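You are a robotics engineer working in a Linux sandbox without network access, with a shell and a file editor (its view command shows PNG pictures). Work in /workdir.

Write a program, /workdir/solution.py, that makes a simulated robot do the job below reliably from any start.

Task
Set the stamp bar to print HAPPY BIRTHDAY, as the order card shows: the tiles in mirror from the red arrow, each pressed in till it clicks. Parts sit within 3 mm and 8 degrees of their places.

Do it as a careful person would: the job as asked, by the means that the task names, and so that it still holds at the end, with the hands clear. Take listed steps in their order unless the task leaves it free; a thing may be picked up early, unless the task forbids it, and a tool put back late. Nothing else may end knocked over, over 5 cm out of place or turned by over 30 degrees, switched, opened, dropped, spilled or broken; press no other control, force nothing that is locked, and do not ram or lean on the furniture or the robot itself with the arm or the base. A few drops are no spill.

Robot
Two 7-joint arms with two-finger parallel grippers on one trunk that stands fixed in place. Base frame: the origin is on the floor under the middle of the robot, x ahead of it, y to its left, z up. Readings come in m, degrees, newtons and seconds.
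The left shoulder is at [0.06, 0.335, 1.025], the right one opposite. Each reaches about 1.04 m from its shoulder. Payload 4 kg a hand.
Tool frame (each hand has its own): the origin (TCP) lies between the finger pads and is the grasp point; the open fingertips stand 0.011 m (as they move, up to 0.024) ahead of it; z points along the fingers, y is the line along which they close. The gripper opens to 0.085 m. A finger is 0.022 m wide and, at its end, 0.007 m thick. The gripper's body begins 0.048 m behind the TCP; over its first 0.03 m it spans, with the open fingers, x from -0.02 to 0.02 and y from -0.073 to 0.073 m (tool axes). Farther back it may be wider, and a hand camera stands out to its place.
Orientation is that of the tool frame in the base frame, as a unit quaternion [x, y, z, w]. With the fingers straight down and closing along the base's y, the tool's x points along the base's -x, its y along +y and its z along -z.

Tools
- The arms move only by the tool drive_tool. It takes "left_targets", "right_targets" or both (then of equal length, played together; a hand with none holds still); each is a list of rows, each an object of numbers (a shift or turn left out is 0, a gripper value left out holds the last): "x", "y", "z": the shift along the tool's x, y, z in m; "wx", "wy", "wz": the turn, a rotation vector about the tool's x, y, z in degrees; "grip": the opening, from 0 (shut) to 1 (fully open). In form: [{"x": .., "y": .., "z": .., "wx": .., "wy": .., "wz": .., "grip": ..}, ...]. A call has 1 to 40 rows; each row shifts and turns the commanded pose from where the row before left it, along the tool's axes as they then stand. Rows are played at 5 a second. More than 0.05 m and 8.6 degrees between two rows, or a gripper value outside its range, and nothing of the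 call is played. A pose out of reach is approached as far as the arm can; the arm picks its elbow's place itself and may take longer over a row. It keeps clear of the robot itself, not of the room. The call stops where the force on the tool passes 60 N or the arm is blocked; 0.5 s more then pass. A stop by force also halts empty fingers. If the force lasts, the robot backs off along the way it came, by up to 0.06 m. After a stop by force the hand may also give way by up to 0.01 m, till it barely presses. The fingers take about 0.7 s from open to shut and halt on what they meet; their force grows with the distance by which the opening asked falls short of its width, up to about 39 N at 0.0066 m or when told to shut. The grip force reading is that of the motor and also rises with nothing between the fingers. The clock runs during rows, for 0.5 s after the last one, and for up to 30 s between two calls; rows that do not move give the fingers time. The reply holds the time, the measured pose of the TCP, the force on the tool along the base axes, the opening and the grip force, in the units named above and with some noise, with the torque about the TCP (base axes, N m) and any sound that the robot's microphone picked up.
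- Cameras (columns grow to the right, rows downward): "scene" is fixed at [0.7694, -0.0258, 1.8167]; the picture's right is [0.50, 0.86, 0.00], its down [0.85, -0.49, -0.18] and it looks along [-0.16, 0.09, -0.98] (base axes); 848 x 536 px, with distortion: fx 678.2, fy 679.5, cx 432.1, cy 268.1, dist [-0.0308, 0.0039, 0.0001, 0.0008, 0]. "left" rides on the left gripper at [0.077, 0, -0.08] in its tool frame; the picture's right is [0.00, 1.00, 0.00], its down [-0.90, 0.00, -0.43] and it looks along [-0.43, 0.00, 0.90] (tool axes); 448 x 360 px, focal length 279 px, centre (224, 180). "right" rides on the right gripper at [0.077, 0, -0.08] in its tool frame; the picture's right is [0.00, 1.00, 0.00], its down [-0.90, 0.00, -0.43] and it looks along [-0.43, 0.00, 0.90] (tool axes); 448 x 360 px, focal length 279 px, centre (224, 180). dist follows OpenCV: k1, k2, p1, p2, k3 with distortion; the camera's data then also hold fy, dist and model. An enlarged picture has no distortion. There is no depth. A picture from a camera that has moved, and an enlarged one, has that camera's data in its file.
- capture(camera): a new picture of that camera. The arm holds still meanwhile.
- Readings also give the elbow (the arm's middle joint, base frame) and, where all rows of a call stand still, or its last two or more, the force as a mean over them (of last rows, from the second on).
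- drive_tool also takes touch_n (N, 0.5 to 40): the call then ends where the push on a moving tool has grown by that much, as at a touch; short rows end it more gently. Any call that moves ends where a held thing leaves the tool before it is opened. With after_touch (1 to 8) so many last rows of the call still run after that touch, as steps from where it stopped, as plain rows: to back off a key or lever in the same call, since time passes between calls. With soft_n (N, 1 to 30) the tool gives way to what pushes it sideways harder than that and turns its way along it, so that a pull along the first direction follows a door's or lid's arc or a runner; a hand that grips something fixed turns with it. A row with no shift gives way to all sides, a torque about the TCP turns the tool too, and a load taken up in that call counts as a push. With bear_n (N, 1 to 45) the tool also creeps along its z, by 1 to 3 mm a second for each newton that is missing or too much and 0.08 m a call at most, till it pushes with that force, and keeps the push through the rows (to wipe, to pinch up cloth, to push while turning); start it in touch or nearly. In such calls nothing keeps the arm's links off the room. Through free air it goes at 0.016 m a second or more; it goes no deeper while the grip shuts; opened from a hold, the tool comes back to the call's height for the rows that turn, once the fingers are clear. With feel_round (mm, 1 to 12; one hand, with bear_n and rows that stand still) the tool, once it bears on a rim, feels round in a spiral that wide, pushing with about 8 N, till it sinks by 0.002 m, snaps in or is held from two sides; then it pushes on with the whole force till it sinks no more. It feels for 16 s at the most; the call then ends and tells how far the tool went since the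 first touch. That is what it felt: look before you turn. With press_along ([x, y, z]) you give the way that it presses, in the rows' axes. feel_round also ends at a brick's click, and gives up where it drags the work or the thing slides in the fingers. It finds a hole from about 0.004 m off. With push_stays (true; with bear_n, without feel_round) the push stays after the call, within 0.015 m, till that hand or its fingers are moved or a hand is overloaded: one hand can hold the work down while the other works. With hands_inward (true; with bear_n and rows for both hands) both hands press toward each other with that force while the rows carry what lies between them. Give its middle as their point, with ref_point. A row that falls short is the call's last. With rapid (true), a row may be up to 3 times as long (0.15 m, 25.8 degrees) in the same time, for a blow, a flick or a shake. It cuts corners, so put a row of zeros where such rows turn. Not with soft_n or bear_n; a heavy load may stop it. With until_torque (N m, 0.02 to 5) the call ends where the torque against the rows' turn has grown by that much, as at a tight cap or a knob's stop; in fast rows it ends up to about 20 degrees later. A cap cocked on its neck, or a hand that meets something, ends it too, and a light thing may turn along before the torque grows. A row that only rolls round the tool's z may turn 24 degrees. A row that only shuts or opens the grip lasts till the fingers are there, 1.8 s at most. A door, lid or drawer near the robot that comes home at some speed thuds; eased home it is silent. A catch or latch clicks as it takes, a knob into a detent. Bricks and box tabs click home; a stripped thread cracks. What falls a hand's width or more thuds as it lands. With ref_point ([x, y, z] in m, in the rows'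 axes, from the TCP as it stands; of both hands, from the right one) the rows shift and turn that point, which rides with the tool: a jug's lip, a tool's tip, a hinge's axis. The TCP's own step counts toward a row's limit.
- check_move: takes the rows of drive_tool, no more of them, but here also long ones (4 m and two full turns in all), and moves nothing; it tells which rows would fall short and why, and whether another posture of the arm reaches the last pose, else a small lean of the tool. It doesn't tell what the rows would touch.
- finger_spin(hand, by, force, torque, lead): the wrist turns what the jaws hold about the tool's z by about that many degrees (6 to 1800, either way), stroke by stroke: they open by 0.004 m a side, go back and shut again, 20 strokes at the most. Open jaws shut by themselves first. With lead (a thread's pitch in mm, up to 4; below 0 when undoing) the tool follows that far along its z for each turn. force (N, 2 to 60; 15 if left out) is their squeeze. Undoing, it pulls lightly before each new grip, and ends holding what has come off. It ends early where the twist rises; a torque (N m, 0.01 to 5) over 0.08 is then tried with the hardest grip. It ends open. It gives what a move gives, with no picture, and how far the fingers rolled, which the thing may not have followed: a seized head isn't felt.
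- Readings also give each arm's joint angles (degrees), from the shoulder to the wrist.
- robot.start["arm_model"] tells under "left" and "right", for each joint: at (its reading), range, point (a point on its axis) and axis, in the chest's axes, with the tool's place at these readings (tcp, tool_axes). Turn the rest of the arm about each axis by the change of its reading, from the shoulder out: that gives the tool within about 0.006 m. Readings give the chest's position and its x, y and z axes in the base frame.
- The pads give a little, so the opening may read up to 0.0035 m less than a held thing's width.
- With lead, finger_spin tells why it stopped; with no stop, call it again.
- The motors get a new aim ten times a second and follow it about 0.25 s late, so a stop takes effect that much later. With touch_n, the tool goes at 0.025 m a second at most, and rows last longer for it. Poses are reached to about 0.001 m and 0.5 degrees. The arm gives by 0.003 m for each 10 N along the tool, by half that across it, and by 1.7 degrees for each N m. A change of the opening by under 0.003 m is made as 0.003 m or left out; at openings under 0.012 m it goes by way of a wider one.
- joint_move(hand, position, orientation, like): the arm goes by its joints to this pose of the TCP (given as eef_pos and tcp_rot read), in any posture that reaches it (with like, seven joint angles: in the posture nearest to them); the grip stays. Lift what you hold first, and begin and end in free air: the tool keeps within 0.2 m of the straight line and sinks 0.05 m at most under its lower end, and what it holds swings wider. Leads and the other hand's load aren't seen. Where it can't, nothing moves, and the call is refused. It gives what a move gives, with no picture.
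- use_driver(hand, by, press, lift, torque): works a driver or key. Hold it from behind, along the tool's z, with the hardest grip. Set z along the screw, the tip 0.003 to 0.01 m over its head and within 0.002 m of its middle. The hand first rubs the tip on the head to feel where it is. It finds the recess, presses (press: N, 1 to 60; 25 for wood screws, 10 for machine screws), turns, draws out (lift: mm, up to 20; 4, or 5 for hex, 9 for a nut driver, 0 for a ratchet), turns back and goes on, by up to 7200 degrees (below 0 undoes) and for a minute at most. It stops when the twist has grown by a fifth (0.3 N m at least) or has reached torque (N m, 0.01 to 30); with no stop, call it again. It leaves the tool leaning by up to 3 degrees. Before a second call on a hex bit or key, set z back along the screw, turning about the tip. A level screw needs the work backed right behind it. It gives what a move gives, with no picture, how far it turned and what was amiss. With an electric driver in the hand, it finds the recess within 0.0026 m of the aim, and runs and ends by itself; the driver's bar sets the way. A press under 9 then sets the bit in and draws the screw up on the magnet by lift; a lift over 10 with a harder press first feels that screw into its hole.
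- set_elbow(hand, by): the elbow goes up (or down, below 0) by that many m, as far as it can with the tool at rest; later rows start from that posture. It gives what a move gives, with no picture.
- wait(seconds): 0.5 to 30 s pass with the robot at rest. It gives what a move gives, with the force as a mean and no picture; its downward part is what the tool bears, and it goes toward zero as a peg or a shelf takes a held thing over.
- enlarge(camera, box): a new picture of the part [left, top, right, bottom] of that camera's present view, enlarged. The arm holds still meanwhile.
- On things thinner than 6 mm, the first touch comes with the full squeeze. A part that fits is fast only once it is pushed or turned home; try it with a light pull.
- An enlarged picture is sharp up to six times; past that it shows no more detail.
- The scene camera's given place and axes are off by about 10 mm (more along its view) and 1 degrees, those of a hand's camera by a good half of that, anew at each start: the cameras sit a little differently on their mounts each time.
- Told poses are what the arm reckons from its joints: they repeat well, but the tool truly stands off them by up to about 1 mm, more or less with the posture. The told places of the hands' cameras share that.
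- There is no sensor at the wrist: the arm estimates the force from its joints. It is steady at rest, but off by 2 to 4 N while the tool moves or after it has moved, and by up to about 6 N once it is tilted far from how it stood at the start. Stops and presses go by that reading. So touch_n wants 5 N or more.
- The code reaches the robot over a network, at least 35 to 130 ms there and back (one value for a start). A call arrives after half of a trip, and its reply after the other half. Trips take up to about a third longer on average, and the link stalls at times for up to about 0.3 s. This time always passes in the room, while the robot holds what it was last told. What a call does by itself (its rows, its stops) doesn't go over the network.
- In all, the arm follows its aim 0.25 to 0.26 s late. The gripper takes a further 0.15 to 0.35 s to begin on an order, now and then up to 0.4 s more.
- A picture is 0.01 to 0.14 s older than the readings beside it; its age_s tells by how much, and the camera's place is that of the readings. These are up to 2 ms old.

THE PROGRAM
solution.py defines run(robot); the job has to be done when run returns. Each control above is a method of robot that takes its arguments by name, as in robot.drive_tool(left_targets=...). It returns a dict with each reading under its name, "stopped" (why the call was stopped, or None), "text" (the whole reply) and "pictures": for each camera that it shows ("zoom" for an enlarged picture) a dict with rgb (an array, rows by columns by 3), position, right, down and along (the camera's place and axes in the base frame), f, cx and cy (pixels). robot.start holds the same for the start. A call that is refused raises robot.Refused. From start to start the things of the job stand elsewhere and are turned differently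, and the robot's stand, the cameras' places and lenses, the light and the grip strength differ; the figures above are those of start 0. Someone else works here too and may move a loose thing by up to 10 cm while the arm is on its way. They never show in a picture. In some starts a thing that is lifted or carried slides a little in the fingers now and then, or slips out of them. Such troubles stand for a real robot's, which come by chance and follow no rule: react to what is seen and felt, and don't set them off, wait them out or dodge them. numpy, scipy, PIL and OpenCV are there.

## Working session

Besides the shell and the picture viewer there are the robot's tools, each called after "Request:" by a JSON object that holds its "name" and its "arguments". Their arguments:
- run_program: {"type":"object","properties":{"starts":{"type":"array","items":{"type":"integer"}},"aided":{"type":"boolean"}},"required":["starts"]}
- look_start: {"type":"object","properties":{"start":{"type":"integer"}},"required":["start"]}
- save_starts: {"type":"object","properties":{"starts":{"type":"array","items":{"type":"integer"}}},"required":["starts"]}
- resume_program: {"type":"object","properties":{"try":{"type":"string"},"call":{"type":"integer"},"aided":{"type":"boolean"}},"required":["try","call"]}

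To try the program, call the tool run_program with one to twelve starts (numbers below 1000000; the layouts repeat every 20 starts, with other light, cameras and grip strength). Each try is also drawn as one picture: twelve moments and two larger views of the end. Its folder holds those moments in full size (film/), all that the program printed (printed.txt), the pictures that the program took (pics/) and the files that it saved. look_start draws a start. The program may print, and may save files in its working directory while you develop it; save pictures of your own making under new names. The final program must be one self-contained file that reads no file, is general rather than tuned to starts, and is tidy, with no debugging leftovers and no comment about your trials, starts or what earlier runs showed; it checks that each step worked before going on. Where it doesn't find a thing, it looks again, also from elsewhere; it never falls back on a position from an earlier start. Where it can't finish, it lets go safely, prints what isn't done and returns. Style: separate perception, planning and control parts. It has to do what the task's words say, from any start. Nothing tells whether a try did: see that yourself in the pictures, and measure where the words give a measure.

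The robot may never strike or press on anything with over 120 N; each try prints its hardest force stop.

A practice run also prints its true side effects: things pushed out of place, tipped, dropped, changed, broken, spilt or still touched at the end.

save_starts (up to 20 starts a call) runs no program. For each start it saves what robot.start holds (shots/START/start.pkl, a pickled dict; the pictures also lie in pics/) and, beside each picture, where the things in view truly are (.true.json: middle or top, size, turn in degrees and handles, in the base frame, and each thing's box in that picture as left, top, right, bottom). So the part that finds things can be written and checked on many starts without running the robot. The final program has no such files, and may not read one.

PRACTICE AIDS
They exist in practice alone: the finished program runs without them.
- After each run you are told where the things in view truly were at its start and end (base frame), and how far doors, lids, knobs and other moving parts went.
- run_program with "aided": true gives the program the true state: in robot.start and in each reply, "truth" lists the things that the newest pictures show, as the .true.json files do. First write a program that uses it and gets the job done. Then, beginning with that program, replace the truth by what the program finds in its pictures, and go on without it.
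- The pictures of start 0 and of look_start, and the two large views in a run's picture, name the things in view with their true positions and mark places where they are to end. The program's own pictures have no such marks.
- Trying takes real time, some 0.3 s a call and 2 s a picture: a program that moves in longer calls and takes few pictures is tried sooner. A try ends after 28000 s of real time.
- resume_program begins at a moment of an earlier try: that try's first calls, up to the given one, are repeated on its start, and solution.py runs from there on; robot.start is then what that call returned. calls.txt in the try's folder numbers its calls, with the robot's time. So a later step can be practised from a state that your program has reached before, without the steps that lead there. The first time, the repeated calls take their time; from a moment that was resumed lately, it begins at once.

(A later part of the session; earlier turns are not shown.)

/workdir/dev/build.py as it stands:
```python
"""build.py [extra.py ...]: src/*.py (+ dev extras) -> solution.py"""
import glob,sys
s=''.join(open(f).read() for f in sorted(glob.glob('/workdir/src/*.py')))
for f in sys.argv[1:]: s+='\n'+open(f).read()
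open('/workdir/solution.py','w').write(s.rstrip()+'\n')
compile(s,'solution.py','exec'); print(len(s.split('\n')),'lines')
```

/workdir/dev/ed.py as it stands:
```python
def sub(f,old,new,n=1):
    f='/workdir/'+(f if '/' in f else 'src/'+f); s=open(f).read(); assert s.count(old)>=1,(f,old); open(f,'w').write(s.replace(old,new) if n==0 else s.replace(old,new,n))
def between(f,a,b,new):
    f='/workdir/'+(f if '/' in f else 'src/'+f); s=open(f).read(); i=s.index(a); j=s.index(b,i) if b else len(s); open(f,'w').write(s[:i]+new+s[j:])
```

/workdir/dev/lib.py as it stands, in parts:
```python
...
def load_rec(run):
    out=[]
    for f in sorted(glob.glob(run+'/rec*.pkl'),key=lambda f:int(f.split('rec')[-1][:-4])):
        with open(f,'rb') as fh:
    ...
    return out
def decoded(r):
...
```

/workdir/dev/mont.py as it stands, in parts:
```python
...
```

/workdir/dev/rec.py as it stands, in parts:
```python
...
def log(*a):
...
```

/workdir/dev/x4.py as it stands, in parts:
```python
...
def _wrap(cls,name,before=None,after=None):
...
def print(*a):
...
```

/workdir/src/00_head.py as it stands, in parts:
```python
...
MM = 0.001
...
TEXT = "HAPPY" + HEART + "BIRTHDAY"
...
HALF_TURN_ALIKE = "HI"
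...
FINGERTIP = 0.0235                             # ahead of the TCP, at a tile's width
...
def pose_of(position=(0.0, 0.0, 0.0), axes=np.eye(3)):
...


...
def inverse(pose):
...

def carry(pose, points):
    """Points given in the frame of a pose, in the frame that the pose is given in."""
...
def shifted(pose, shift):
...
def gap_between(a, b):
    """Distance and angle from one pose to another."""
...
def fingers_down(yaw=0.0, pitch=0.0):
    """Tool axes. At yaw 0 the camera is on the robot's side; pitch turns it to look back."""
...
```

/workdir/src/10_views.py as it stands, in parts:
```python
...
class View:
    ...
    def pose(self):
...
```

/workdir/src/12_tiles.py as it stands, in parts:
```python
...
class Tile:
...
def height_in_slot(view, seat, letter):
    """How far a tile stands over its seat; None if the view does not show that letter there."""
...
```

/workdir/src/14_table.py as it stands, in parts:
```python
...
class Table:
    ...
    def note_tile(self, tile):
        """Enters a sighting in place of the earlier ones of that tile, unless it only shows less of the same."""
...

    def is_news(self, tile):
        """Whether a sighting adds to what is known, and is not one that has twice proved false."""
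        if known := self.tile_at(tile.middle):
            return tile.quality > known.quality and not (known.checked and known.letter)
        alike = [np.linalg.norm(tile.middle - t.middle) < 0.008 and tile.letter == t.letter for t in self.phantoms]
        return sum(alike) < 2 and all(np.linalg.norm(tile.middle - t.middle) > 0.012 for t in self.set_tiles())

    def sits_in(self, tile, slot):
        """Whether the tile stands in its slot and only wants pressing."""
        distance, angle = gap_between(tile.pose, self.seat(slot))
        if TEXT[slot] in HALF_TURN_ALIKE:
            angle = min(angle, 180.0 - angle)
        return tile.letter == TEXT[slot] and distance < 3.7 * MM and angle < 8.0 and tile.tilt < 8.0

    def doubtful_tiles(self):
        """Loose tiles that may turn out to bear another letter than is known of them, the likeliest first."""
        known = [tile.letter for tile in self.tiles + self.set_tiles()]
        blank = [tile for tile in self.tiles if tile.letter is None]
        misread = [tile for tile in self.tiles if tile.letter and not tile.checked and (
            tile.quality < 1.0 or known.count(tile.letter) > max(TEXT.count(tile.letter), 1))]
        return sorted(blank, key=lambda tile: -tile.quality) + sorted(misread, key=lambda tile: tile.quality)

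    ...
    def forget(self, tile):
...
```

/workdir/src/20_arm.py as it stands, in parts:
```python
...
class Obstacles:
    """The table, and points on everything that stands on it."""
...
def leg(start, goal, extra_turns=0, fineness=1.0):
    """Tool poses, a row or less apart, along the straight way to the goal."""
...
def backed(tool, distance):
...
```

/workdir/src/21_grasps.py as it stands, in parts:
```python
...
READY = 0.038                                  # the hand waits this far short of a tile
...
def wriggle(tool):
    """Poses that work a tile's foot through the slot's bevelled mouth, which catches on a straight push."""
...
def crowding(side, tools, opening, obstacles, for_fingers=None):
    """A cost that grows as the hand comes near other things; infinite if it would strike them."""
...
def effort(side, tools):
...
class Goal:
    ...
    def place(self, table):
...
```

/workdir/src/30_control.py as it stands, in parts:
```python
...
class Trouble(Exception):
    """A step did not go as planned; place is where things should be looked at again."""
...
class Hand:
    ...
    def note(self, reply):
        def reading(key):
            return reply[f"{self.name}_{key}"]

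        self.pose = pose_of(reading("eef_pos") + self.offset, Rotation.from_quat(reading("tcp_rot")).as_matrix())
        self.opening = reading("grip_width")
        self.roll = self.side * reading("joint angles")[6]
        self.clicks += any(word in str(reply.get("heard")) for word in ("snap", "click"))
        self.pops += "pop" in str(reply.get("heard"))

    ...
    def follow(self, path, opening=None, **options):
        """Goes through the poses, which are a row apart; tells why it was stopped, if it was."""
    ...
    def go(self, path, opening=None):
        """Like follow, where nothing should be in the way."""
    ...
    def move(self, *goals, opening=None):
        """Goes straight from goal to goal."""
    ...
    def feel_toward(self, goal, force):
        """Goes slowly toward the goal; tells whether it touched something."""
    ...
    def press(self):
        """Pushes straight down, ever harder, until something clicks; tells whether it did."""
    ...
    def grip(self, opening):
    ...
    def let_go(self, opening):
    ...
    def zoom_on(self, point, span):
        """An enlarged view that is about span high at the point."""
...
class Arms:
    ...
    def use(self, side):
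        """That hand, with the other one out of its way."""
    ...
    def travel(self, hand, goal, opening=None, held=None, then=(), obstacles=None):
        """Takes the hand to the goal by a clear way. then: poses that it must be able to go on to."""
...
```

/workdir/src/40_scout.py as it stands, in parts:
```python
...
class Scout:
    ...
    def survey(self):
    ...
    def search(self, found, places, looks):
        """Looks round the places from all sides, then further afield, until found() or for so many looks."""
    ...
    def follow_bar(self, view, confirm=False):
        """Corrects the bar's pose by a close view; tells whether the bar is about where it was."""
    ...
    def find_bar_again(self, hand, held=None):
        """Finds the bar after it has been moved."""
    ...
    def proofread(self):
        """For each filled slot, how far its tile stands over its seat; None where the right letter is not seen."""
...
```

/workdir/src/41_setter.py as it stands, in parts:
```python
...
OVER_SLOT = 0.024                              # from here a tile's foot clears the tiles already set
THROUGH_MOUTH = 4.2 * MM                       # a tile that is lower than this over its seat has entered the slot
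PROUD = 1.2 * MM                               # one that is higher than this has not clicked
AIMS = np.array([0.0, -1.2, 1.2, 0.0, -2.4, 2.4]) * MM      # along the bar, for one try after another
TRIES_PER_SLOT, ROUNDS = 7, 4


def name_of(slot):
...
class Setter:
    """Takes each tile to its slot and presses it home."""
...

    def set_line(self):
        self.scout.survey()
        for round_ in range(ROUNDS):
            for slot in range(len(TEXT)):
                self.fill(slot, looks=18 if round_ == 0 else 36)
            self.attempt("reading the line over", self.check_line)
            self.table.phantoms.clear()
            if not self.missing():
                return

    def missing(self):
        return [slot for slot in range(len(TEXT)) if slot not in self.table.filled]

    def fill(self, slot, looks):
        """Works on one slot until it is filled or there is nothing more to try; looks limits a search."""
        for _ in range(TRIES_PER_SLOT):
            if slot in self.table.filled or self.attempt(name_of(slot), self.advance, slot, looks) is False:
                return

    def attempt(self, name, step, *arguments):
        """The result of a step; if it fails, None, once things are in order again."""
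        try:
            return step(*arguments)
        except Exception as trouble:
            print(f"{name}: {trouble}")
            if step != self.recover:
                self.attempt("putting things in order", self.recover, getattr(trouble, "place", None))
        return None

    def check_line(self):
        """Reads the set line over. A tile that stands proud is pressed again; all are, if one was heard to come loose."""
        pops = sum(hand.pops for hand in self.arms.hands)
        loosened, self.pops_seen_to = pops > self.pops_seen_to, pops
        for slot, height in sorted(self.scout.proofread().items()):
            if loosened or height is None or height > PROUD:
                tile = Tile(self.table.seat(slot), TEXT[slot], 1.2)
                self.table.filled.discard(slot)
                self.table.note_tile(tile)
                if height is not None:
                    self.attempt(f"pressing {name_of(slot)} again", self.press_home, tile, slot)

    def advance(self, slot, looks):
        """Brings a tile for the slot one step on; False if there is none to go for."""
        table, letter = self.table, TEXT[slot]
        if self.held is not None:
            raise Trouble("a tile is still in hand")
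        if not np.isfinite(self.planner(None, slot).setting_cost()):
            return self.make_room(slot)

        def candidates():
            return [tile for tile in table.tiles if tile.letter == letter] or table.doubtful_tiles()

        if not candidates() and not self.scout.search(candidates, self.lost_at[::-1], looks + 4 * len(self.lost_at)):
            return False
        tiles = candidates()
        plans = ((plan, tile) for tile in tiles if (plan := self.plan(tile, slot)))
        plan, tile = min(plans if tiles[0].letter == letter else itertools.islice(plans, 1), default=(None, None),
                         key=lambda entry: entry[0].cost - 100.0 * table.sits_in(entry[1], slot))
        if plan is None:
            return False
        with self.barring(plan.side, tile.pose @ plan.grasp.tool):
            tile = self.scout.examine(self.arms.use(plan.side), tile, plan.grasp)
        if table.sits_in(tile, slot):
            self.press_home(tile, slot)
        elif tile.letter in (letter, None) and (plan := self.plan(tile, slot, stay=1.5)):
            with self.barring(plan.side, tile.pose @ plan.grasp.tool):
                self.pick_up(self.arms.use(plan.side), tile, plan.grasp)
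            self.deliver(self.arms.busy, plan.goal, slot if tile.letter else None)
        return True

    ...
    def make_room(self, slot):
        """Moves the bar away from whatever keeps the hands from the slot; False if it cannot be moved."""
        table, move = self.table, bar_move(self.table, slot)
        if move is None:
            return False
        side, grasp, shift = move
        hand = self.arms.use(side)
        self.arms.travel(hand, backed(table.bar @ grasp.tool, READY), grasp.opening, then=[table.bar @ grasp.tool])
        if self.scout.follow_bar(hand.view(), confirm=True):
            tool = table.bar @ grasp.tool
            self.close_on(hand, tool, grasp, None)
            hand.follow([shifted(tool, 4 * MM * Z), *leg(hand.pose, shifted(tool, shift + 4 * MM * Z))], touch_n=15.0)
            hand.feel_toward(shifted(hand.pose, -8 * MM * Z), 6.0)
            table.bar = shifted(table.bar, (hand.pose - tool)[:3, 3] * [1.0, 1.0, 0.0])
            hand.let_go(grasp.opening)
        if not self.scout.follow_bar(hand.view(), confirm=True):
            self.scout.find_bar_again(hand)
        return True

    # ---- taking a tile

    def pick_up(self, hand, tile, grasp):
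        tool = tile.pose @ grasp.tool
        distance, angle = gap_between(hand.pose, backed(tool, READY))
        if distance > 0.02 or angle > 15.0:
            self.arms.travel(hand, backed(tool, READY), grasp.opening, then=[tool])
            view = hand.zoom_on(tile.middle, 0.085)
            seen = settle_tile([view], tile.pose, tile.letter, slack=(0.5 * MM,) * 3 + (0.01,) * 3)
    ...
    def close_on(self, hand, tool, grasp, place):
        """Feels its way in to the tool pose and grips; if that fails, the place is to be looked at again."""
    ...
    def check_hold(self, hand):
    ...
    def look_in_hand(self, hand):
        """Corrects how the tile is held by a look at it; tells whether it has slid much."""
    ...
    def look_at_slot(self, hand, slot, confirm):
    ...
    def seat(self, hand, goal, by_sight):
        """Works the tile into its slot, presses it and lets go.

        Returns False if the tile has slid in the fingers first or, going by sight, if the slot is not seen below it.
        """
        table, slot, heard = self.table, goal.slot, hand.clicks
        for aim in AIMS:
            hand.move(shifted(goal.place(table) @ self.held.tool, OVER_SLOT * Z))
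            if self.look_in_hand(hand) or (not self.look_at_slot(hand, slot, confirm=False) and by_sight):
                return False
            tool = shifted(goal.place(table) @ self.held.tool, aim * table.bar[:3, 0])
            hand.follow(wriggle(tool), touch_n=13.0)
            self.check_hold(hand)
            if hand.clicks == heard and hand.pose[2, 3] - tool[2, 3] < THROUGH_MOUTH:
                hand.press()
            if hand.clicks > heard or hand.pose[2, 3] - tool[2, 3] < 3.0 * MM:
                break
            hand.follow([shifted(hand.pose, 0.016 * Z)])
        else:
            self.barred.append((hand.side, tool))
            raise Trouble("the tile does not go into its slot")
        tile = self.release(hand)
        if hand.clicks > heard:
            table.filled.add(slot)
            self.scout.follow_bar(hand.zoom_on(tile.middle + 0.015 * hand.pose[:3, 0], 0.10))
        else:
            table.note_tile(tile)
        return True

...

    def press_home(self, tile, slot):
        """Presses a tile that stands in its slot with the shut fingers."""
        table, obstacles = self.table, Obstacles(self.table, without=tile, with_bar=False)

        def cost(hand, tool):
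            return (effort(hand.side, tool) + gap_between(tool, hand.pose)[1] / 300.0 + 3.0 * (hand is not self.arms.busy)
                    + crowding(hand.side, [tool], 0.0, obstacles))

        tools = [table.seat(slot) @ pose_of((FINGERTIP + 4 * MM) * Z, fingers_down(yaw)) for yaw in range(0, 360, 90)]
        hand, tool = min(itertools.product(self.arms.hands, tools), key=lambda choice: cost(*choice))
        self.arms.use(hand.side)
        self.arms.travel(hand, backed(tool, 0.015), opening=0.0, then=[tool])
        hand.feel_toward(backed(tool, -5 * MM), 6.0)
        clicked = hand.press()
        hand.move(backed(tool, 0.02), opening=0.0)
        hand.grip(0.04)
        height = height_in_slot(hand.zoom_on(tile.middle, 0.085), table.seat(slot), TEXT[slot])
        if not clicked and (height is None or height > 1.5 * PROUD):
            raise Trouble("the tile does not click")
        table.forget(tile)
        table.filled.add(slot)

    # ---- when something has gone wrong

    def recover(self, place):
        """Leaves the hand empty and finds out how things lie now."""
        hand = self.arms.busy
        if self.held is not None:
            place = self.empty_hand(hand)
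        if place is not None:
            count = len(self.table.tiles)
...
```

```bash
cd /workdir && cat > dev/e.py <<'EOF'
exec(open('/workdir/dev/ed.py').read())
between('14_table.py','    def sits_in(','    def doubtful_tiles','''    def sits_in(self, tile, slot):
        """Whether the tile stands in its slot and at most wants pressing. On the bar's top it would stand higher."""
        seat = self.seat(slot)
        offset, angle = carry(inverse(seat), tile.pose[:3, 3]), gap_between(tile.pose, seat)[1]
        if TEXT[slot] in HALF_TURN_ALIKE:
            angle = min(angle, 180.0 - angle)
        return tile.letter == TEXT[slot] and angle < 10.0 and np.linalg.norm(offset / [9.0, 9.0, 4.5]) < MM

''')
sub('41_setter.py','''PROUD = 1.2 * MM                               # one that is higher than this has not clicked
''','''SUSPECT, PROUD = 0.6 * MM, 1.7 * MM            # one that is higher than these may not have clicked, or has not
''')
sub('41_setter.py','''TRIES_PER_SLOT, ROUNDS = 7, 4
''','''TRIES_PER_SLOT, ROUNDS = 7, 5
PATIENCE = 5000.0                              # seconds after which no new try is begun
''')
between('41_setter.py','    def set_line(self):','    def attempt(','''    def set_line(self):
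        self.scout.survey()
        for round_ in range(ROUNDS):
            for slot in range(len(TEXT)):
                self.fill(slot, looks=18 if round_ == 0 else 36)
            self.attempt("reading the line over", self.check_line)
            self.table.phantoms.clear()
            if (not self.missing() and self.pops() == self.pops_seen_to) or self.out_of_time():
                return

    def missing(self):
        return [slot for slot in range(len(TEXT)) if slot not in self.table.filled]

    def pops(self):
        return sum(hand.pops for hand in self.arms.hands)

    def out_of_time(self):
        return max(hand.clock for hand in self.arms.hands) > PATIENCE

    def fill(self, slot, looks):
        """Works on one slot until it is filled or there is nothing more to try; looks limits a search."""
        for _ in range(TRIES_PER_SLOT):
            if (slot in self.table.filled or self.out_of_time()
                    or self.attempt(name_of(slot), self.advance, slot, looks) is False):
                return

''')
between('41_setter.py','    def check_line(self):','    def advance(','''    def check_line(self):
        """Reads the set line over. A tile that stands high is pressed again; all are, if one was heard to come loose."""
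        loosened, self.pops_seen_to = self.pops() > self.pops_seen_to, self.pops()
        for slot, height in sorted(self.scout.proofread().items()):
            if height is None:
                self.table.doubt(slot)
            elif loosened or height > SUSPECT:
                self.attempt(f"pressing {name_of(slot)} again", self.press_home, slot)
            self.fill(slot, looks=18)

''')
sub('14_table.py','''    def is_news(self, tile):''','''    def doubt(self, slot):
        """Takes the slot's tile for a loose one until it has been looked at again."""
        self.filled.discard(slot)
        self.note_tile(Tile(self.seat(slot), TEXT[slot], 1.2))

    def adopt(self, tile, slot):
        """Takes a loose tile that sits in its slot for a set one. It shows where the bar is by now."""
        self.forget(tile)
        self.filled.add(slot)
        self.bar = shifted(self.bar, (tile.pose - self.seat(slot))[:3, 3] * [1.0, 1.0, 0.0])

    def is_news(self, tile):''')
sub('41_setter.py','''        if table.sits_in(tile, slot):
            self.press_home(tile, slot)
''','''        if table.sits_in(tile, slot):
            table.adopt(tile, slot)
            self.press_home(slot)
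''')
between('41_setter.py','    def press_home(','    # ---- when something','''    def press_home(self, slot):
        """Presses the tile in the slot with the shut fingers. One that is home already gives no click."""
        table, obstacles = self.table, Obstacles(self.table, with_bar=False)

        def cost(hand, tool):
            return (effort(hand.side, tool) + gap_between(tool, hand.pose)[1] / 300.0 + 3.0 * (hand is not self.arms.busy)
                    + crowding(hand.side, [tool], 0.0, obstacles))

        tools = [table.seat(slot) @ pose_of((FINGERTIP + 5 * MM) * Z, fingers_down(yaw)) for yaw in range(0, 360, 90)]
        hand, tool = min(itertools.product(self.arms.hands, tools), key=lambda choice: cost(*choice))
        try:
            self.arms.travel(self.arms.use(hand.side), backed(tool, 0.015), opening=0.0, then=[tool])
            hand.feel_toward(backed(tool, -6 * MM), 6.0)
            clicked = hand.press()
            hand.move(backed(tool, 0.02), opening=0.0)
            hand.grip(0.04)
            view = hand.zoom_on(table.seat(slot)[:3, 3], 0.11)
            height = height_in_slot(view, table.seat(slot), TEXT[slot]) if self.scout.follow_bar(view) else None
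            if not clicked and height is not None and height > PROUD:
                raise Trouble("the tile does not click")
        except Trouble:
            table.doubt(slot)
            raise

''')
between('41_setter.py','''        table, slot, heard = self.table, goal.slot, hand.clicks''','''            hand.follow([shifted(hand.pose, 0.016 * Z)])''','''        table, slot, heard = self.table, goal.slot, hand.clicks
        hemmed_in = {slot - 1, slot + 1} <= table.filled
        for aim in AIMS:
            hand.move(shifted(goal.place(table) @ self.held.tool, OVER_SLOT * Z))
            if self.look_in_hand(hand) or (not self.look_at_slot(hand, slot, confirm=False) and by_sight):
                return False
            tool = shifted(goal.place(table) @ self.held.tool, aim * table.bar[:3, 0])
            hand.follow(wriggle(tool), touch_n=13.0)
            self.check_hold(hand)
            if hand.clicks == heard and hand.pose[2, 3] - tool[2, 3] < THROUGH_MOUTH and not hemmed_in:
                hand.press()
            if hand.clicks > heard or hand.pose[2, 3] - tool[2, 3] < (THROUGH_MOUTH if hemmed_in else 3.0 * MM):
                break
''')
sub('41_setter.py','''presses it and lets go.

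''','''presses it and lets go.

        Between two set tiles the pads would lever those loose, so there the pressing is left for later.
''')
between('41_setter.py','''        hand = self.arms.use(side)
        self.arms.travel(hand, backed(table.bar @ grasp.tool''','    # ---- taking a tile','''        hand = self.arms.use(side)
        self.scout.find_bar_again(hand)
        tool = table.bar @ grasp.tool
        self.arms.travel(hand, backed(tool, READY), grasp.opening, then=[tool])
        self.close_on(hand, tool, grasp, None)
        hand.follow([shifted(tool, 4 * MM * Z), *leg(hand.pose, shifted(tool, shift + 4 * MM * Z))], touch_n=15.0)
        hand.feel_toward(shifted(hand.pose, -8 * MM * Z), 6.0)
        table.bar = shifted(table.bar, (hand.pose - tool)[:3, 3] * [1.0, 1.0, 0.0])
        hand.let_go(grasp.opening)
        self.scout.find_bar_again(hand)
        return True

''')
sub('30_control.py','''        self.opening = reading("grip_width")
''','''        self.opening, self.clock = reading("grip_width"), reply["t"]
''')
EOF
python dev/e.py; grep -n "PROUD" src/*.py; cat > dev/x6.py <<'EOF'
# ---- dev: a tall thing believed behind a slot; slots left out in the first round; a pop believed heard
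_rng=np.random.default_rng(int(time.time()*1000)%100000); _done=set()
_when={int(_rng.choice([0,1,5,13]))}; _skip={int(_rng.integers(1,4)),int(_rng.integers(5,8)),int(_rng.integers(9,13))}
_fake=[0]
def _crowd(s,slot,*a):
    T=s.table
    if slot not in _done and _fake[0]: T.cloud=T.cloud[T.cloud[:,2]!=_fake[0]]; _fake[0]=0
    if slot in _when and slot not in _done:
        _done.add(slot); P=carry(T.seat(slot),np.array([[x,y,0] for x in np.arange(-.03,.031,.005) for y in np.arange(.055,.09,.005)])); _fake[0]=P[:,2]=0.880001
        T.cloud=np.vstack([T.cloud,P]); log('FAKE OBSTACLE',P.mean(0),'slot',slot)
_wrap(Setter,'advance',before=_crowd)
_fill=Setter.fill
def _skipping(s,slot,looks):
    if slot in _skip: _skip.discard(slot); log('SKIP',slot); return
    _fill(s,slot,looks)
Setter.fill=_skipping
_checks=[0]
def _pop(s):
    _checks[0]+=1
    if _checks[0]==2 and _rng.random()<.6: s.arms.hands[0].pops+=1; log('FAKE POP')
_wrap(Setter,'check_line',before=_pop)
_wrap(None,'height_in_slot',after=lambda r,c,*a:log('  height',a[2],r if r is None else round(r*1000,1)))
EOF
python dev/build.py dev/rec.py dev/x4.py dev/x6.py
```

```text
src/41_setter.py:7:SUSPECT, PROUD = 0.6 * MM, 1.7 * MM            # one that is higher than these may not have clicked, or has not
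src/41_setter.py:303:            if not clicked and height is not None and height > PROUD:
2828 lines
```

Request:
{"name": "run_program", "arguments": {"starts": [36,37,40,41], "aided": true}}

```text
start 36: the program ran to its end; ended at 878 s after 563 calls; force stops 0; side effects: none; picture: runs/022_start36/film.png
truly, at the start (base frame, m): stamp bar middle [0.485, 0.046, 0.769], turned -86.0 degrees; stamp tile middle [0.574, 0.365, 0.771], turned 167.0 degrees; stamp tile middle [0.505, 0.435, 0.771], turned -12.0 degrees; stamp tile middle [0.406, -0.076, 0.773], turned -178.0 degrees; stamp tile middle [0.345, -0.373, 0.771], turned -117.0 degrees; stamp tile middle [0.56, -0.082, 0.771], turned 69.0 degrees; stamp tile middle [0.476, -0.241, 0.777], turned 91.0 degrees; stamp tile middle [0.401, 0.081, 0.773], turned -157.0 degrees; stamp tile middle [0.419, 0.206, 0.773], turned 162.0 degrees; stamp tile middle [0.575, -0.373, 0.771], turned -176.0 degrees; stamp tile middle [0.357, -0.166, 0.771], turned 155.0 degrees; stamp tile middle [0.496, 0.493, 0.771], turned -109.0 degrees; stamp tile middle [0.35, 0.192, 0.771], turned 112.0 degrees; stamp tile middle [0.34, 0.273, 0.771], turned 55.0 degrees; stamp tile middle [0.351, -0.259, 0.771], turned -113.0 degrees; stamp tile middle [0.476, -0.294, 0.777], turned -90.0 degrees
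truly, at the end (base frame, m): stamp bar middle [0.466, 0.046, 0.769], turned -86.0 degrees; stamp tile middle [0.46, 0.122, 0.783], turned -86.0 degrees; stamp tile middle [0.457, 0.165, 0.783], turned -86.0 degrees; stamp tile middle [0.473, -0.051, 0.783], turned -86.0 degrees; stamp tile middle [0.472, -0.029, 0.783], turned -86.0 degrees; stamp tile middle [0.455, 0.186, 0.783], turned -86.0 degrees; stamp tile middle [0.468, 0.014, 0.783], turned -86.0 degrees; stamp tile middle [0.467, 0.035, 0.783], turned -86.0 degrees; stamp tile middle [0.465, 0.057, 0.783], turned 94.0 degrees; stamp tile middle [0.463, 0.078, 0.783], turned -86.0 degrees; stamp tile middle [0.462, 0.1, 0.783], turned -86.0 degrees; stamp tile middle [0.477, -0.094, 0.783], turned 94.0 degrees; stamp tile middle [0.459, 0.143, 0.783], turned -85.0 degrees; stamp tile middle [0.475, -0.072, 0.783], turned -86.0 degrees; stamp tile middle [0.47, -0.008, 0.783], turned -86.0 degrees; stamp tile middle [0.45, 0.315, 0.777], turned -90.0 degrees
truly, parts that move: turntable plate turns from 0 (shut) to 360 (open) degrees: -0 at the start, -0 to -0 on the way, -0 at the end; spray bottle trigger turns from 0 (shut) to 20 (open) degrees: -0 at the start, -0 to -0 on the way, -0 at the end
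The bar is set: every tile has been pressed home.

start 37: the program ran to its end; ended at 908 s after 614 calls; force stops 0; side effects: none; picture: runs/022_start37/film.png
truly, at the start (base frame, m): stamp bar middle [0.51, -0.023, 0.769], turned -90.0 degrees; stamp tile middle [0.411, 0.404, 0.771], turned -58.0 degrees; stamp tile middle [0.456, 0.053, 0.773], turned -134.0 degrees; stamp tile middle [0.613, -0.29, 0.771], turned -37.0 degrees; stamp tile middle [0.359, -0.209, 0.771], turned 20.0 degrees; stamp tile middle [0.376, -0.14, 0.773], turned -2.0 degrees; stamp tile middle [0.361, -0.351, 0.773], turned -86.0 degrees; stamp tile middle [0.359, 0.036, 0.77], turned -2.0 degrees; stamp tile middle [0.45, 0.113, 0.773], turned 156.0 degrees; stamp tile middle [0.452, -0.152, 0.772], turned -37.0 degrees; stamp tile middle [0.497, -0.446, 0.771], turned -59.0 degrees; stamp tile middle [0.428, -0.014, 0.773], turned -158.0 degrees; stamp tile middle [0.353, 0.412, 0.771], turned -25.0 degrees; stamp tile middle [0.621, 0.377, 0.771], turned 94.0 degrees; stamp tile middle [0.564, -0.163, 0.771], turned -174.0 degrees; spray bottle trigger middle [0.678, -0.358, 0.985], turned to -0.0 degrees (shut 0.0, open 20.0)
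truly, at the end (base frame, m): stamp bar middle [0.51, -0.024, 0.769], turned -89.0 degrees; stamp tile middle [0.512, -0.164, 0.783], turned -89.0 degrees; stamp tile middle [0.512, -0.143, 0.783], turned -89.0 degrees; stamp tile middle [0.511, -0.1, 0.783], turned -89.0 degrees; stamp tile middle [0.511, -0.121, 0.783], turned -89.0 degrees; stamp tile middle [0.511, -0.078, 0.783], turned -89.0 degrees; stamp tile middle [0.51, -0.056, 0.783], turned -89.0 degrees; stamp tile middle [0.51, -0.035, 0.783], turned -89.0 degrees; stamp tile middle [0.51, -0.013, 0.783], turned 91.0 degrees; stamp tile middle [0.509, 0.008, 0.783], turned -89.0 degrees; stamp tile middle [0.509, 0.03, 0.783], turned -89.0 degrees; stamp tile middle [0.509, 0.052, 0.783], turned -89.0 degrees; stamp tile middle [0.508, 0.073, 0.783], turned -89.0 degrees; stamp tile middle [0.508, 0.095, 0.783], turned -89.0 degrees; stamp tile middle [0.508, 0.116, 0.783], turned -89.0 degrees; stamp tile middle [0.461, -0.379, 0.777], turned -86.0 degrees
truly, parts that move: spray bottle trigger turns from 0 (shut) to 20 (open) degrees: -0 at the start, -0 to -0 on the way, -0 at the end
The bar is set: every tile has been pressed home.

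start 40: the program ran to its end; ended at 1133 s after 768 calls; force stops 0; side effects: none; picture: runs/022_start40/film.png
truly, at the start (base frame, m): stamp bar middle [0.65, 0.08, 0.769], turned -90.0 degrees; stamp tile middle [0.596, 0.119, 0.773], turned 65.0 degrees; stamp tile middle [0.562, 0.525, 0.771], turned -175.0 degrees; stamp tile middle [0.68, -0.307, 0.771], turned 17.0 degrees; stamp tile middle [0.526, -0.325, 0.771], turned 17.0 degrees; stamp tile middle [0.72, -0.189, 0.771], turned 149.0 degrees; stamp tile middle [0.804, -0.148, 0.771], turned 66.0 degrees; stamp tile middle [0.732, 0.479, 0.771], turned 69.0 degrees; stamp tile middle [0.73, 0.245, 0.771], turned -132.0 degrees; stamp tile middle [0.486, -0.089, 0.771], turned 100.0 degrees; stamp tile middle [0.708, -0.041, 0.771], turned 162.0 degrees; stamp tile middle [0.492, 0.284, 0.771], turned -114.0 degrees; stamp tile middle [0.738, 0.365, 0.771], turned 117.0 degrees; stamp tile middle [0.587, 0.165, 0.773], turned -115.0 degrees; stamp tile middle [0.487, -0.239, 0.771], turned -45.0 degrees; stamp tile middle [0.542, 0.313, 0.777], turned -90.0 degrees
truly, at the end (base frame, m): stamp bar middle [0.649, 0.099, 0.769], turned -90.0 degrees; stamp tile middle [0.65, 0.175, 0.783], turned 90.0 degrees; stamp tile middle [0.649, -0.02, 0.783], turned -90.0 degrees; stamp tile middle [0.649, 0.002, 0.783], turned -90.0 degrees; stamp tile middle [0.649, 0.024, 0.783], turned -90.0 degrees; stamp tile middle [0.65, 0.24, 0.783], turned -90.0 degrees; stamp tile middle [0.649, 0.067, 0.783], turned -90.0 degrees; stamp tile middle [0.649, 0.088, 0.783], turned -90.0 degrees; stamp tile middle [0.649, 0.11, 0.783], turned 90.0 degrees; stamp tile middle [0.649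, 0.132, 0.783], turned -90.0 degrees; stamp tile middle [0.65, 0.153, 0.783], turned -90.0 degrees; stamp tile middle [0.649, -0.041, 0.783], turned -90.0 degrees; stamp tile middle [0.65, 0.196, 0.783], turned -90.0 degrees; stamp tile middle [0.65, 0.218, 0.783], turned -90.0 degrees; stamp tile middle [0.649, 0.045, 0.783], turned -90.0 degrees; stamp tile middle [0.542, 0.313, 0.777], turned -90.0 degrees
truly, parts that move: spray bottle trigger turns from 0 (shut) to 20 (open) degrees: -0 at the start, -0 to -0 on the way, -0 at the end
slot 6 (*): the right hand finds no way
slot 11 (H): the fingers shut to 20.5 mm
The bar is set: every tile has been pressed home.

start 41: the program ran to its end; ended at 1040 s after 728 calls; force stops 0; side effects: none; picture: runs/022_start41/film.png
truly, at the start (base frame, m): stamp bar middle [0.535, 0.05, 0.771], turned 106.0 degrees; stamp tile middle [0.5, 0.263, 0.777], turned -90.0 degrees; stamp tile middle [0.434, 0.429, 0.771], turned -98.0 degrees; stamp tile middle [0.556, -0.374, 0.771], turned 172.0 degrees; stamp tile middle [0.481, -0.375, 0.771], turned -131.0 degrees; stamp tile middle [0.392, -0.333, 0.771], turned 135.0 degrees; stamp tile middle [0.388, -0.236, 0.771], turned -82.0 degrees; stamp tile middle [0.397, 0.382, 0.771], turned -82.0 degrees; stamp tile middle [0.405, 0.135, 0.771], turned 156.0 degrees; stamp tile middle [0.664, -0.243, 0.771], turned 81.0 degrees; stamp tile middle [0.404, 0.032, 0.771], turned -166.0 degrees; stamp tile middle [0.509, 0.46, 0.771], turned -76.0 degrees; stamp tile middle [0.642, 0.417, 0.771], turned -65.0 degrees; stamp tile middle [0.598, 0.333, 0.773], turned -53.0 degrees; stamp tile middle [0.627, -0.304, 0.771], turned -91.0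 degrees; stamp tile middle [0.5, -0.307, 0.777], turned -90.0 degrees
truly, at the end (base frame, m): stamp bar middle [0.543, 0.046, 0.771], turned 105.0 degrees; stamp tile middle [0.508, 0.182, 0.785], turned -75.0 degrees; stamp tile middle [0.513, 0.161, 0.785], turned 105.0 degrees; stamp tile middle [0.519, 0.14, 0.785], turned 105.0 degrees; stamp tile middle [0.524, 0.119, 0.785], turned 105.0 degrees; stamp tile middle [0.529, 0.098, 0.785], turned 105.0 degrees; stamp tile middle [0.535, 0.077, 0.785], turned 105.0 degrees; stamp tile middle [0.54, 0.056, 0.785], turned 104.0 degrees; stamp tile middle [0.546, 0.035, 0.784], turned 105.0 degrees; stamp tile middle [0.551, 0.014, 0.784], turned 105.0 degrees; stamp tile middle [0.557, -0.006, 0.784], turned 105.0 degrees; stamp tile middle [0.562, -0.027, 0.784], turned -75.0 degrees; stamp tile middle [0.568, -0.048, 0.784], turned 105.0 degrees; stamp tile middle [0.573, -0.069, 0.784], turned 105.0 degrees; stamp tile middle [0.579, -0.09, 0.784], turned 105.0 degrees; stamp tile middle [0.499, 0.316, 0.777], turned -89.0 degrees
truly, parts that move: spray bottle trigger turns from 0 (shut) to 20 (open) degrees: -0 at the start, -0 to -0 on the way, -0 at the end
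slot 6 (*): the right hand finds no way
slot 6 (*): the right hand finds no way
slot 6 (*): the right hand finds no way
slot 6 (*): the right hand finds no way
slot 6 (*): the right hand finds no way
slot 6 (*): the right hand finds no way
slot 6 (*): the right hand finds no way
The bar is set: every tile has been pressed home.
```

```bash
cd /workdir; for r in runs/022_*; do echo == $r; grep -E 'FAKE|MOVE|SKIP|FOUND BAR|PROOF|EXC|END|pop|PRESS HOME' $r/log.txt | cut -c1-170 | awk '/PRESS HOME/{n++; next} {if(n) print "  (" n " press home)"; n=0; print}' | head -20; done; grep -B3 -A6 "no way" runs/022_start41/log.txt | head -30 | cut -c1-220;  grep -B8 -A3 "shut to" runs/022_start40/log.txt | cut -c1-200
```

```text
== runs/022_start36
[330] SKIP 1
[420] SKIP 5
[627] SKIP 11
[652] FAKE OBSTACLE [0.5441 0.1918 0.88  ] slot 13
[652]  MOVE BAR [0.4854 0.047  0.7793] -85 (1.0, array([-0.0108,  0.    ,  0.0115]), array([-0.02,  0.  ,  0.  ])) cpu 7
[685]  MOVED BAR True [0.4655 0.047  0.7802] -85 call 414
[726] PROOF 446 {0: -0.2, 2: -0.0, 3: -0.0, 4: -0.1, 6: 0.1, 7: -0.1, 8: -0.0, 9: -0.2, 10: -0.1, 12: -0.1, 13: -0.0}
  (3 press home)
[873] PROOF 561 {0: -0.3, 1: -0.3, 2: -0.2, 3: -0.2, 4: -0.4, 5: -0.4, 6: -0.1, 7: -0.0, 8: -0.1, 9: -0.3, 10: -0.3, 11: -0.1, 12: -0.3, 13: -0.3}
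[878] END real 1324 cpu 280
== runs/022_start37
[287] FAKE OBSTACLE [ 0.5816 -0.1629  0.88  ] slot 0
[287]  MOVE BAR [ 0.5103 -0.0238  0.7792] -89 None cpu 7
[287]  MOVED BAR False [ 0.5103 -0.0238  0.7792] -89 call 143
[287] SKIP 1
[424] SKIP 6
  (1 press home)
[581] SKIP 12
[631] PROOF 413 {2: 0.0, 3: -0.1, 4: -0.2, 5: -0.2, 7: -0.0, 8: -0.0, 9: -0.3, 10: -0.2, 11: -0.0, 13: -0.3}
  (3 press home)
[903] PROOF 612 {0: -0.4, 1: -0.3, 2: -0.2, 3: -0.1, 4: -0.3, 5: -0.3, 6: -0.1, 7: -0.2, 8: -0.1, 9: -0.4, 10: -0.2, 11: -0.1, 12: -0.3, 13: -0.3}
[908] END real 1381 cpu 285
== runs/022_start40
[296] SKIP 2
[352] FAKE OBSTACLE [0.721  0.0467 0.88  ] slot 5
[352]  MOVE BAR [0.6509 0.0786 0.779 ] -90 (1.0, array([-0.0753,  0.    ,  0.0115]), array([0.  , 0.02, 0.  ])) cpu 4
[383]  MOVED BAR True [0.6489 0.0983 0.7791] -90 call 243
[476] SKIP 6
[570] SKIP 10
[743] PROOF 481 {0: -0.1, 1: -0.2, 3: -0.1, 4: -0.1, 5: -0.1, 7: -0.3, 8: -0.1, 9: -0.2, 11: -0.0, 12: -0.2, 13: -0.2}
  (3 press home)
[974] FAKE POP
[981] PROOF 654 {0: -0.2, 1: -0.1, 2: -0.2, 3: -0.1, 4: -0.1, 5: -0.0, 6: -0.1, 7: -0.5, 8: -0.3, 9: -0.3, 10: -0.2, 11: -0.0, 12: -0.2, 13: -0.2}
  (14 press home)
[1133] END real 1717 cpu 302
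== runs/022_start41
[282] SKIP 2
  (1 press home)
[369] FAKE OBSTACLE [0.4596 0.0621 0.88  ] slot 5
[369]  MOVE BAR [0.5357 0.0504 0.7812] 106 (1.0, array([-0.0538,  0.    ,  0.0115]), array([-0.  , -0.02,  0.  ])) cpu 6
[369]  MOVE BAR [0.5357 0.0504 0.7812] 106 (1.0, array([-0.0538,  0.    ,  0.0115]), array([-0.  , -0.02,  0.  ])) cpu 7
[369]  MOVE BAR [0.5357 0.0504 0.7812] 106 (1.0, array([-0.0538,  0.    ,  0.0115]), array([-0.  , -0.02,  0.  ])) cpu 7
[369]  MOVE BAR [0.5357 0.0504 0.7812] 106 (1.0, array([-0.0538,  0.    ,  0.0115]), array([-0.  , -0.02,  0.  ])) cpu 8
[369]  MOVE BAR [0.5357 0.0504 0.7812] 106 (1.0, array([-0.0538,  0.    ,  0.0115]), array([-0.  , -0.02,  0.  ])) cpu 7
[369]  MOVE BAR [0.5357 0.0504 0.7812] 106 (1.0, array([-0.0538,  0.    ,  0.0115]), array([-0.  , -0.02,  0.  ])) cpu 8
[369]  MOVE BAR [0.5357 0.0504 0.7812] 106 (1.0, array([-0.0538,  0.    ,  0.0115]), array([-0.  , -0.02,  0.  ])) cpu 7
[444] SKIP 7
[530] SKIP 11
  (1 press home)
[676] PROOF 438 {0: -0.2, 1: -0.3, 3: -0.1, 4: 0.1, 6: 0.1, 8: -0.2, 9: -0.1, 10: -0.0, 12: -0.0, 13: -0.1}
  (4 press home)
[887] FAKE POP
[893] PROOF 615 {0: -0.1, 1: -0.1, 2: -0.1, 3: -0.1, 4: -0.3, 5: -0.2, 6: -0.1, 7: 0.1, 8: -0.0, 9: -0.1, 10: -0.1, 11: -0.1, 12: -0.1, 13: -0.3}
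  (14 press home)
[1040] END real 1647 cpu 271
[369] FAKE OBSTACLE [0.4596 0.0621 0.88  ] slot 5
[369] ADVANCE 5 * call 239
[369]  MOVE BAR [0.5357 0.0504 0.7812] 106 (1.0, array([-0.0538,  0.    ,  0.0115]), array([-0.  , -0.02,  0.  ])) cpu 6
[369] PRINT slot 6 (*): the right hand finds no way call 239
[369] ADVANCE 5 * call 239
[369]  MOVE BAR [0.5357 0.0504 0.7812] 106 (1.0, array([-0.0538,  0.    ,  0.0115]), array([-0.  , -0.02,  0.  ])) cpu 7
[369] PRINT slot 6 (*): the right hand finds no way call 239
[369] ADVANCE 5 * call 239
[369]  MOVE BAR [0.5357 0.0504 0.7812] 106 (1.0, array([-0.0538,  0.    ,  0.0115]), array([-0.  , -0.02,  0.  ])) cpu 7
[369] PRINT slot 6 (*): the right hand finds no way call 239
[369] ADVANCE 5 * call 239
[369]  MOVE BAR [0.5357 0.0504 0.7812] 106 (1.0, array([-0.0538,  0.    ,  0.0115]), array([-0.  , -0.02,  0.  ])) cpu 8
[369] PRINT slot 6 (*): the right hand finds no way call 239
[369] ADVANCE 5 * call 239
[369]  MOVE BAR [0.5357 0.0504 0.7812] 106 (1.0, array([-0.0538,  0.    ,  0.0115]), array([-0.  , -0.02,  0.  ])) cpu 7
[369] PRINT slot 6 (*): the right hand finds no way call 239
[369] ADVANCE 5 * call 239
[369]  MOVE BAR [0.5357 0.0504 0.7812] 106 (1.0, array([-0.0538,  0.    ,  0.0115]), array([-0.  , -0.02,  0.  ])) cpu 8
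[369] PRINT slot 6 (*): the right hand finds no way call 239
[369] ADVANCE 5 * call 239
[369]  MOVE BAR [0.5357 0.0504 0.7812] 106 (1.0, array([-0.0538,  0.    ,  0.0115]), array([-0.  , -0.02,  0.  ])) cpu 7
[369] PRINT slot 6 (*): the right hand finds no way call 239
[369] ADVANCE 6 B call 239
[369]  plan B:1.17[0.398 0.382 0.773]y-82t2 side 1 cost 1.0 slot [ 0.   0.  14.5] p0 w27 tilt 2/0 cpu 0.0
[409]  examined B:1.18[0.397 0.382 0.771]y-82t0 call 247
[409]  plan B:1.18[0.397 0.382 0.771]y-82t0 side 1 cost 0.2 slot [ 0.   0.  14.5] p0 w27 tilt 0/0 cpu 0.0
[414]  picked [ 0.1 -0.  14.7] p-0 w27 0.0269
[421]   in hand 254 [ 0.  -0.  14.6] p-0 w0
[879]   # 582 40.0 ['heard: snap']
[879]   press 582 None clicks 9
[881]   bar 585 [ 0.6 -0.1 -0. ]
[881]   height B -0.0
[881] ADVANCE 10 H call 585
[881]  plan H:1.12[0.598 0.119 0.772]y-112t9 side 1 cost 6.9 slot [ 0.   0.  18.5] p0 w27 tilt 9/0 cpu 0.1
[887]  examined H:1.13[0.598 0.12  0.771]y69t9 call 591
[887]  plan H:1.13[0.598 0.12  0.771]y69t9 side 1 cost 7.8 slot [ 0.   0.  18.5] p0 w27 tilt 9/0 cpu 0.1
[895] PRINT slot 11 (H): the fingers shut to 20.5 mm call 596
[937]  looked over [0.598 0.12  0.771] (180, 160, 200) call 611 ELVMH
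[937] ADVANCE 10 H call 611
[937]  plan H:1.15[0.597 0.12  0.771]y69t9 side 1 cost 8.6 slot [ 0.   0.  18.5] p0 w27 tilt 9/0 cpu 0.1
```

```bash
cd /workdir && grep -A14 "shut to" runs/022_start40/log.txt | cut -c1-200 | tail -12; cat > dev/t.py <<'EOF'
exec(open('/workdir/dev/lib.py').read())
rec=load_rec('runs/022_start40')
for n in list(range(589,597))+list(range(616,623)):
    name,kw,r=rec[n]
    print(n,name,{k:(len(v) if isinstance(v,list) else v) for k,v in kw.items()},r.get('left_eef_pos'),r.get('left_grip_width'),r.get('left_wrist_force'),r.get('stopped'),[ (t['centre'],t.get('yaw'),t.get('tilt')) for t in (r.get('truth') or []) if abs(t['centre'][0]-.597)<.02 and abs(t['centre'][1]-.12)<.02])
ims=[decoded(rec[n][2])['pictures']['zoom']['rgb'][...,::-1] for n in range(585,625) if rec[n][0]=='enlarge']
cv2.imwrite('dev/m.png',np.hstack([ims[2],ims[-3],ims[-2]]))
EOF
python dev/t.py
```

```text
[937]  plan H:1.15[0.597 0.12  0.771]y69t9 side 1 cost 8.6 slot [ 0.   0.  18.5] p0 w27 tilt 9/0 cpu 0.1
[945]  examined H:1.10[0.597 0.119 0.772]y-111t8 call 617
[945]  plan H:1.10[0.597 0.119 0.772]y-111t8 side 1 cost 6.9 slot [ 0.   0.  18.5] p0 w27 tilt 8/0 cpu 0.1
[950]  picked [ 0.4 -0.  19.6] p0 w27 0.0267
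[952]   in hand 624 [ 0.2 -0.1 19.5] p0 w0
[952]   bar 625 [-0.2 -0.3 -0. ]
[953]   in hand 627 [ 0.3 -0.2 19.5] p-0 w0
[953]   bar 628 [ 0.2 -0.1 -0. ]
[958]   wriggle 629 [0.3 0.6 3.1] clicks 9
[960] ADVANCE 10 H call 631
[960]  plan H:1.10[0.649 0.174 0.786]y-90t0 side 1 cost 1.9 slot [ 0.   0.  18.5] p0 w27 tilt 0/0 cpu 0.1
[966]  examined H:1.11[0.649 0.173 0.783]y90t3 call 637
589 check_move {'left_targets': 3} None None None None [([0.598, 0.12, 0.773], 68.0, 9)]
590 drive_tool {'left_targets': 4} [0.6076, 0.1196, 0.8362] 0.036 [-0.1, 0.8, 0.0] None [([0.598, 0.12, 0.773], 68.0, 9)]
591 enlarge {'camera': 'left', 'box': 4} None None None None [([0.598, 0.12, 0.773], 68.0, 9)]
592 drive_tool {'left_targets': 3} [0.6062, 0.1212, 0.8216] 0.036 [0.1, 1.1, -0.7] None [([0.598, 0.12, 0.773], 68.0, 9)]
593 drive_tool {'left_targets': 1, 'touch_n': 10.0} [0.6037, 0.1207, 0.803] 0.036 [1.0, 1.7, 5.9] None [([0.598, 0.12, 0.773], 68.0, 9)]
594 drive_tool {'left_targets': 1} [0.6031, 0.1208, 0.8048] 0.0205 [-0.6, 1.6, 10.9] None [([0.598, 0.12, 0.772], 69.0, 9)]
595 drive_tool {'left_targets': 1} [0.6028, 0.1209, 0.8045] 0.036 [0.3, 1.1, 0.4] None [([0.598, 0.12, 0.773], 69.0, 9)]
596 drive_tool {'left_targets': 3} [0.6084, 0.1211, 0.8361] 0.036 [0.5, 1.4, -0.5] None [([0.598, 0.12, 0.773], 69.0, 9)]
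616 drive_tool {'left_targets': 4} [0.6079, 0.1203, 0.8362] 0.036 [0.4, 1.1, -1.0] None [([0.598, 0.12, 0.773], 69.0, 9)]
617 enlarge {'camera': 'left', 'box': 4} None None None None [([0.598, 0.12, 0.773], 69.0, 9)]
618 drive_tool {'left_targets': 3} [0.6044, 0.1191, 0.8209] 0.036 [0.1, 1.6, 0.2] None [([0.598, 0.12, 0.773], 69.0, 9)]
619 drive_tool {'left_targets': 1, 'touch_n': 10.0} [0.6012, 0.1196, 0.7997] 0.036 [0.8, 0.8, 2.9] None [([0.598, 0.12, 0.773], 69.0, 9)]
620 drive_tool {'left_targets': 1} [0.6011, 0.1191, 0.7997] 0.0267 [-1.0, -0.7, 2.9] None [([0.598, 0.12, 0.772], 70.0, 8)]
621 drive_tool {'left_targets': 2} [0.604, 0.1189, 0.8368] 0.0267 [0.2, 0.8, -0.5] None [([0.601, 0.12, 0.81], 70.0, 8)]
622 check_move {'left_targets': 7} None None None None [([0.601, 0.12, 0.81], 70.0, 8)]
```

View /workdir/dev/m.png

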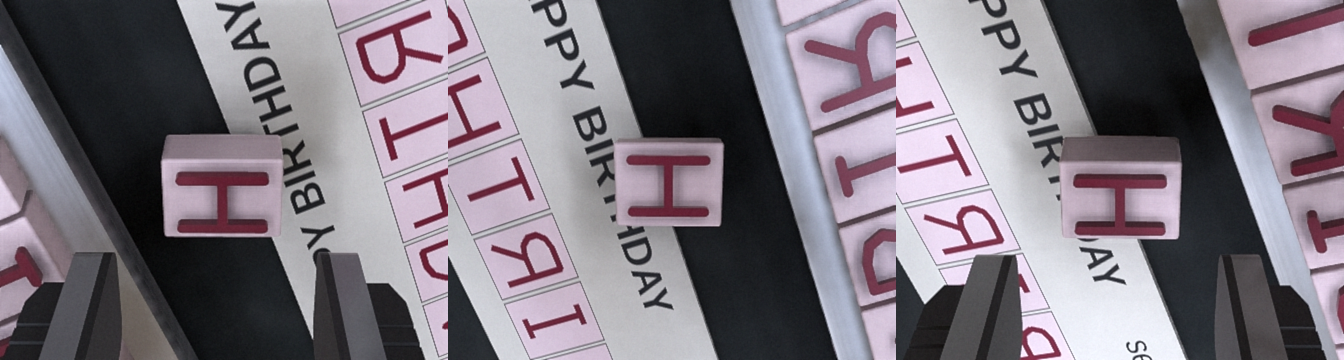

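```bash
cd /workdir && python dev/build.py dev/rec.py dev/x4.py; rm -rf runs/01[0-7]_*/rec*.pkl; df -h /workdir | tail -1
```

```text
2805 lines
/dev/vda        252G  4.8G   77G   6% /
```

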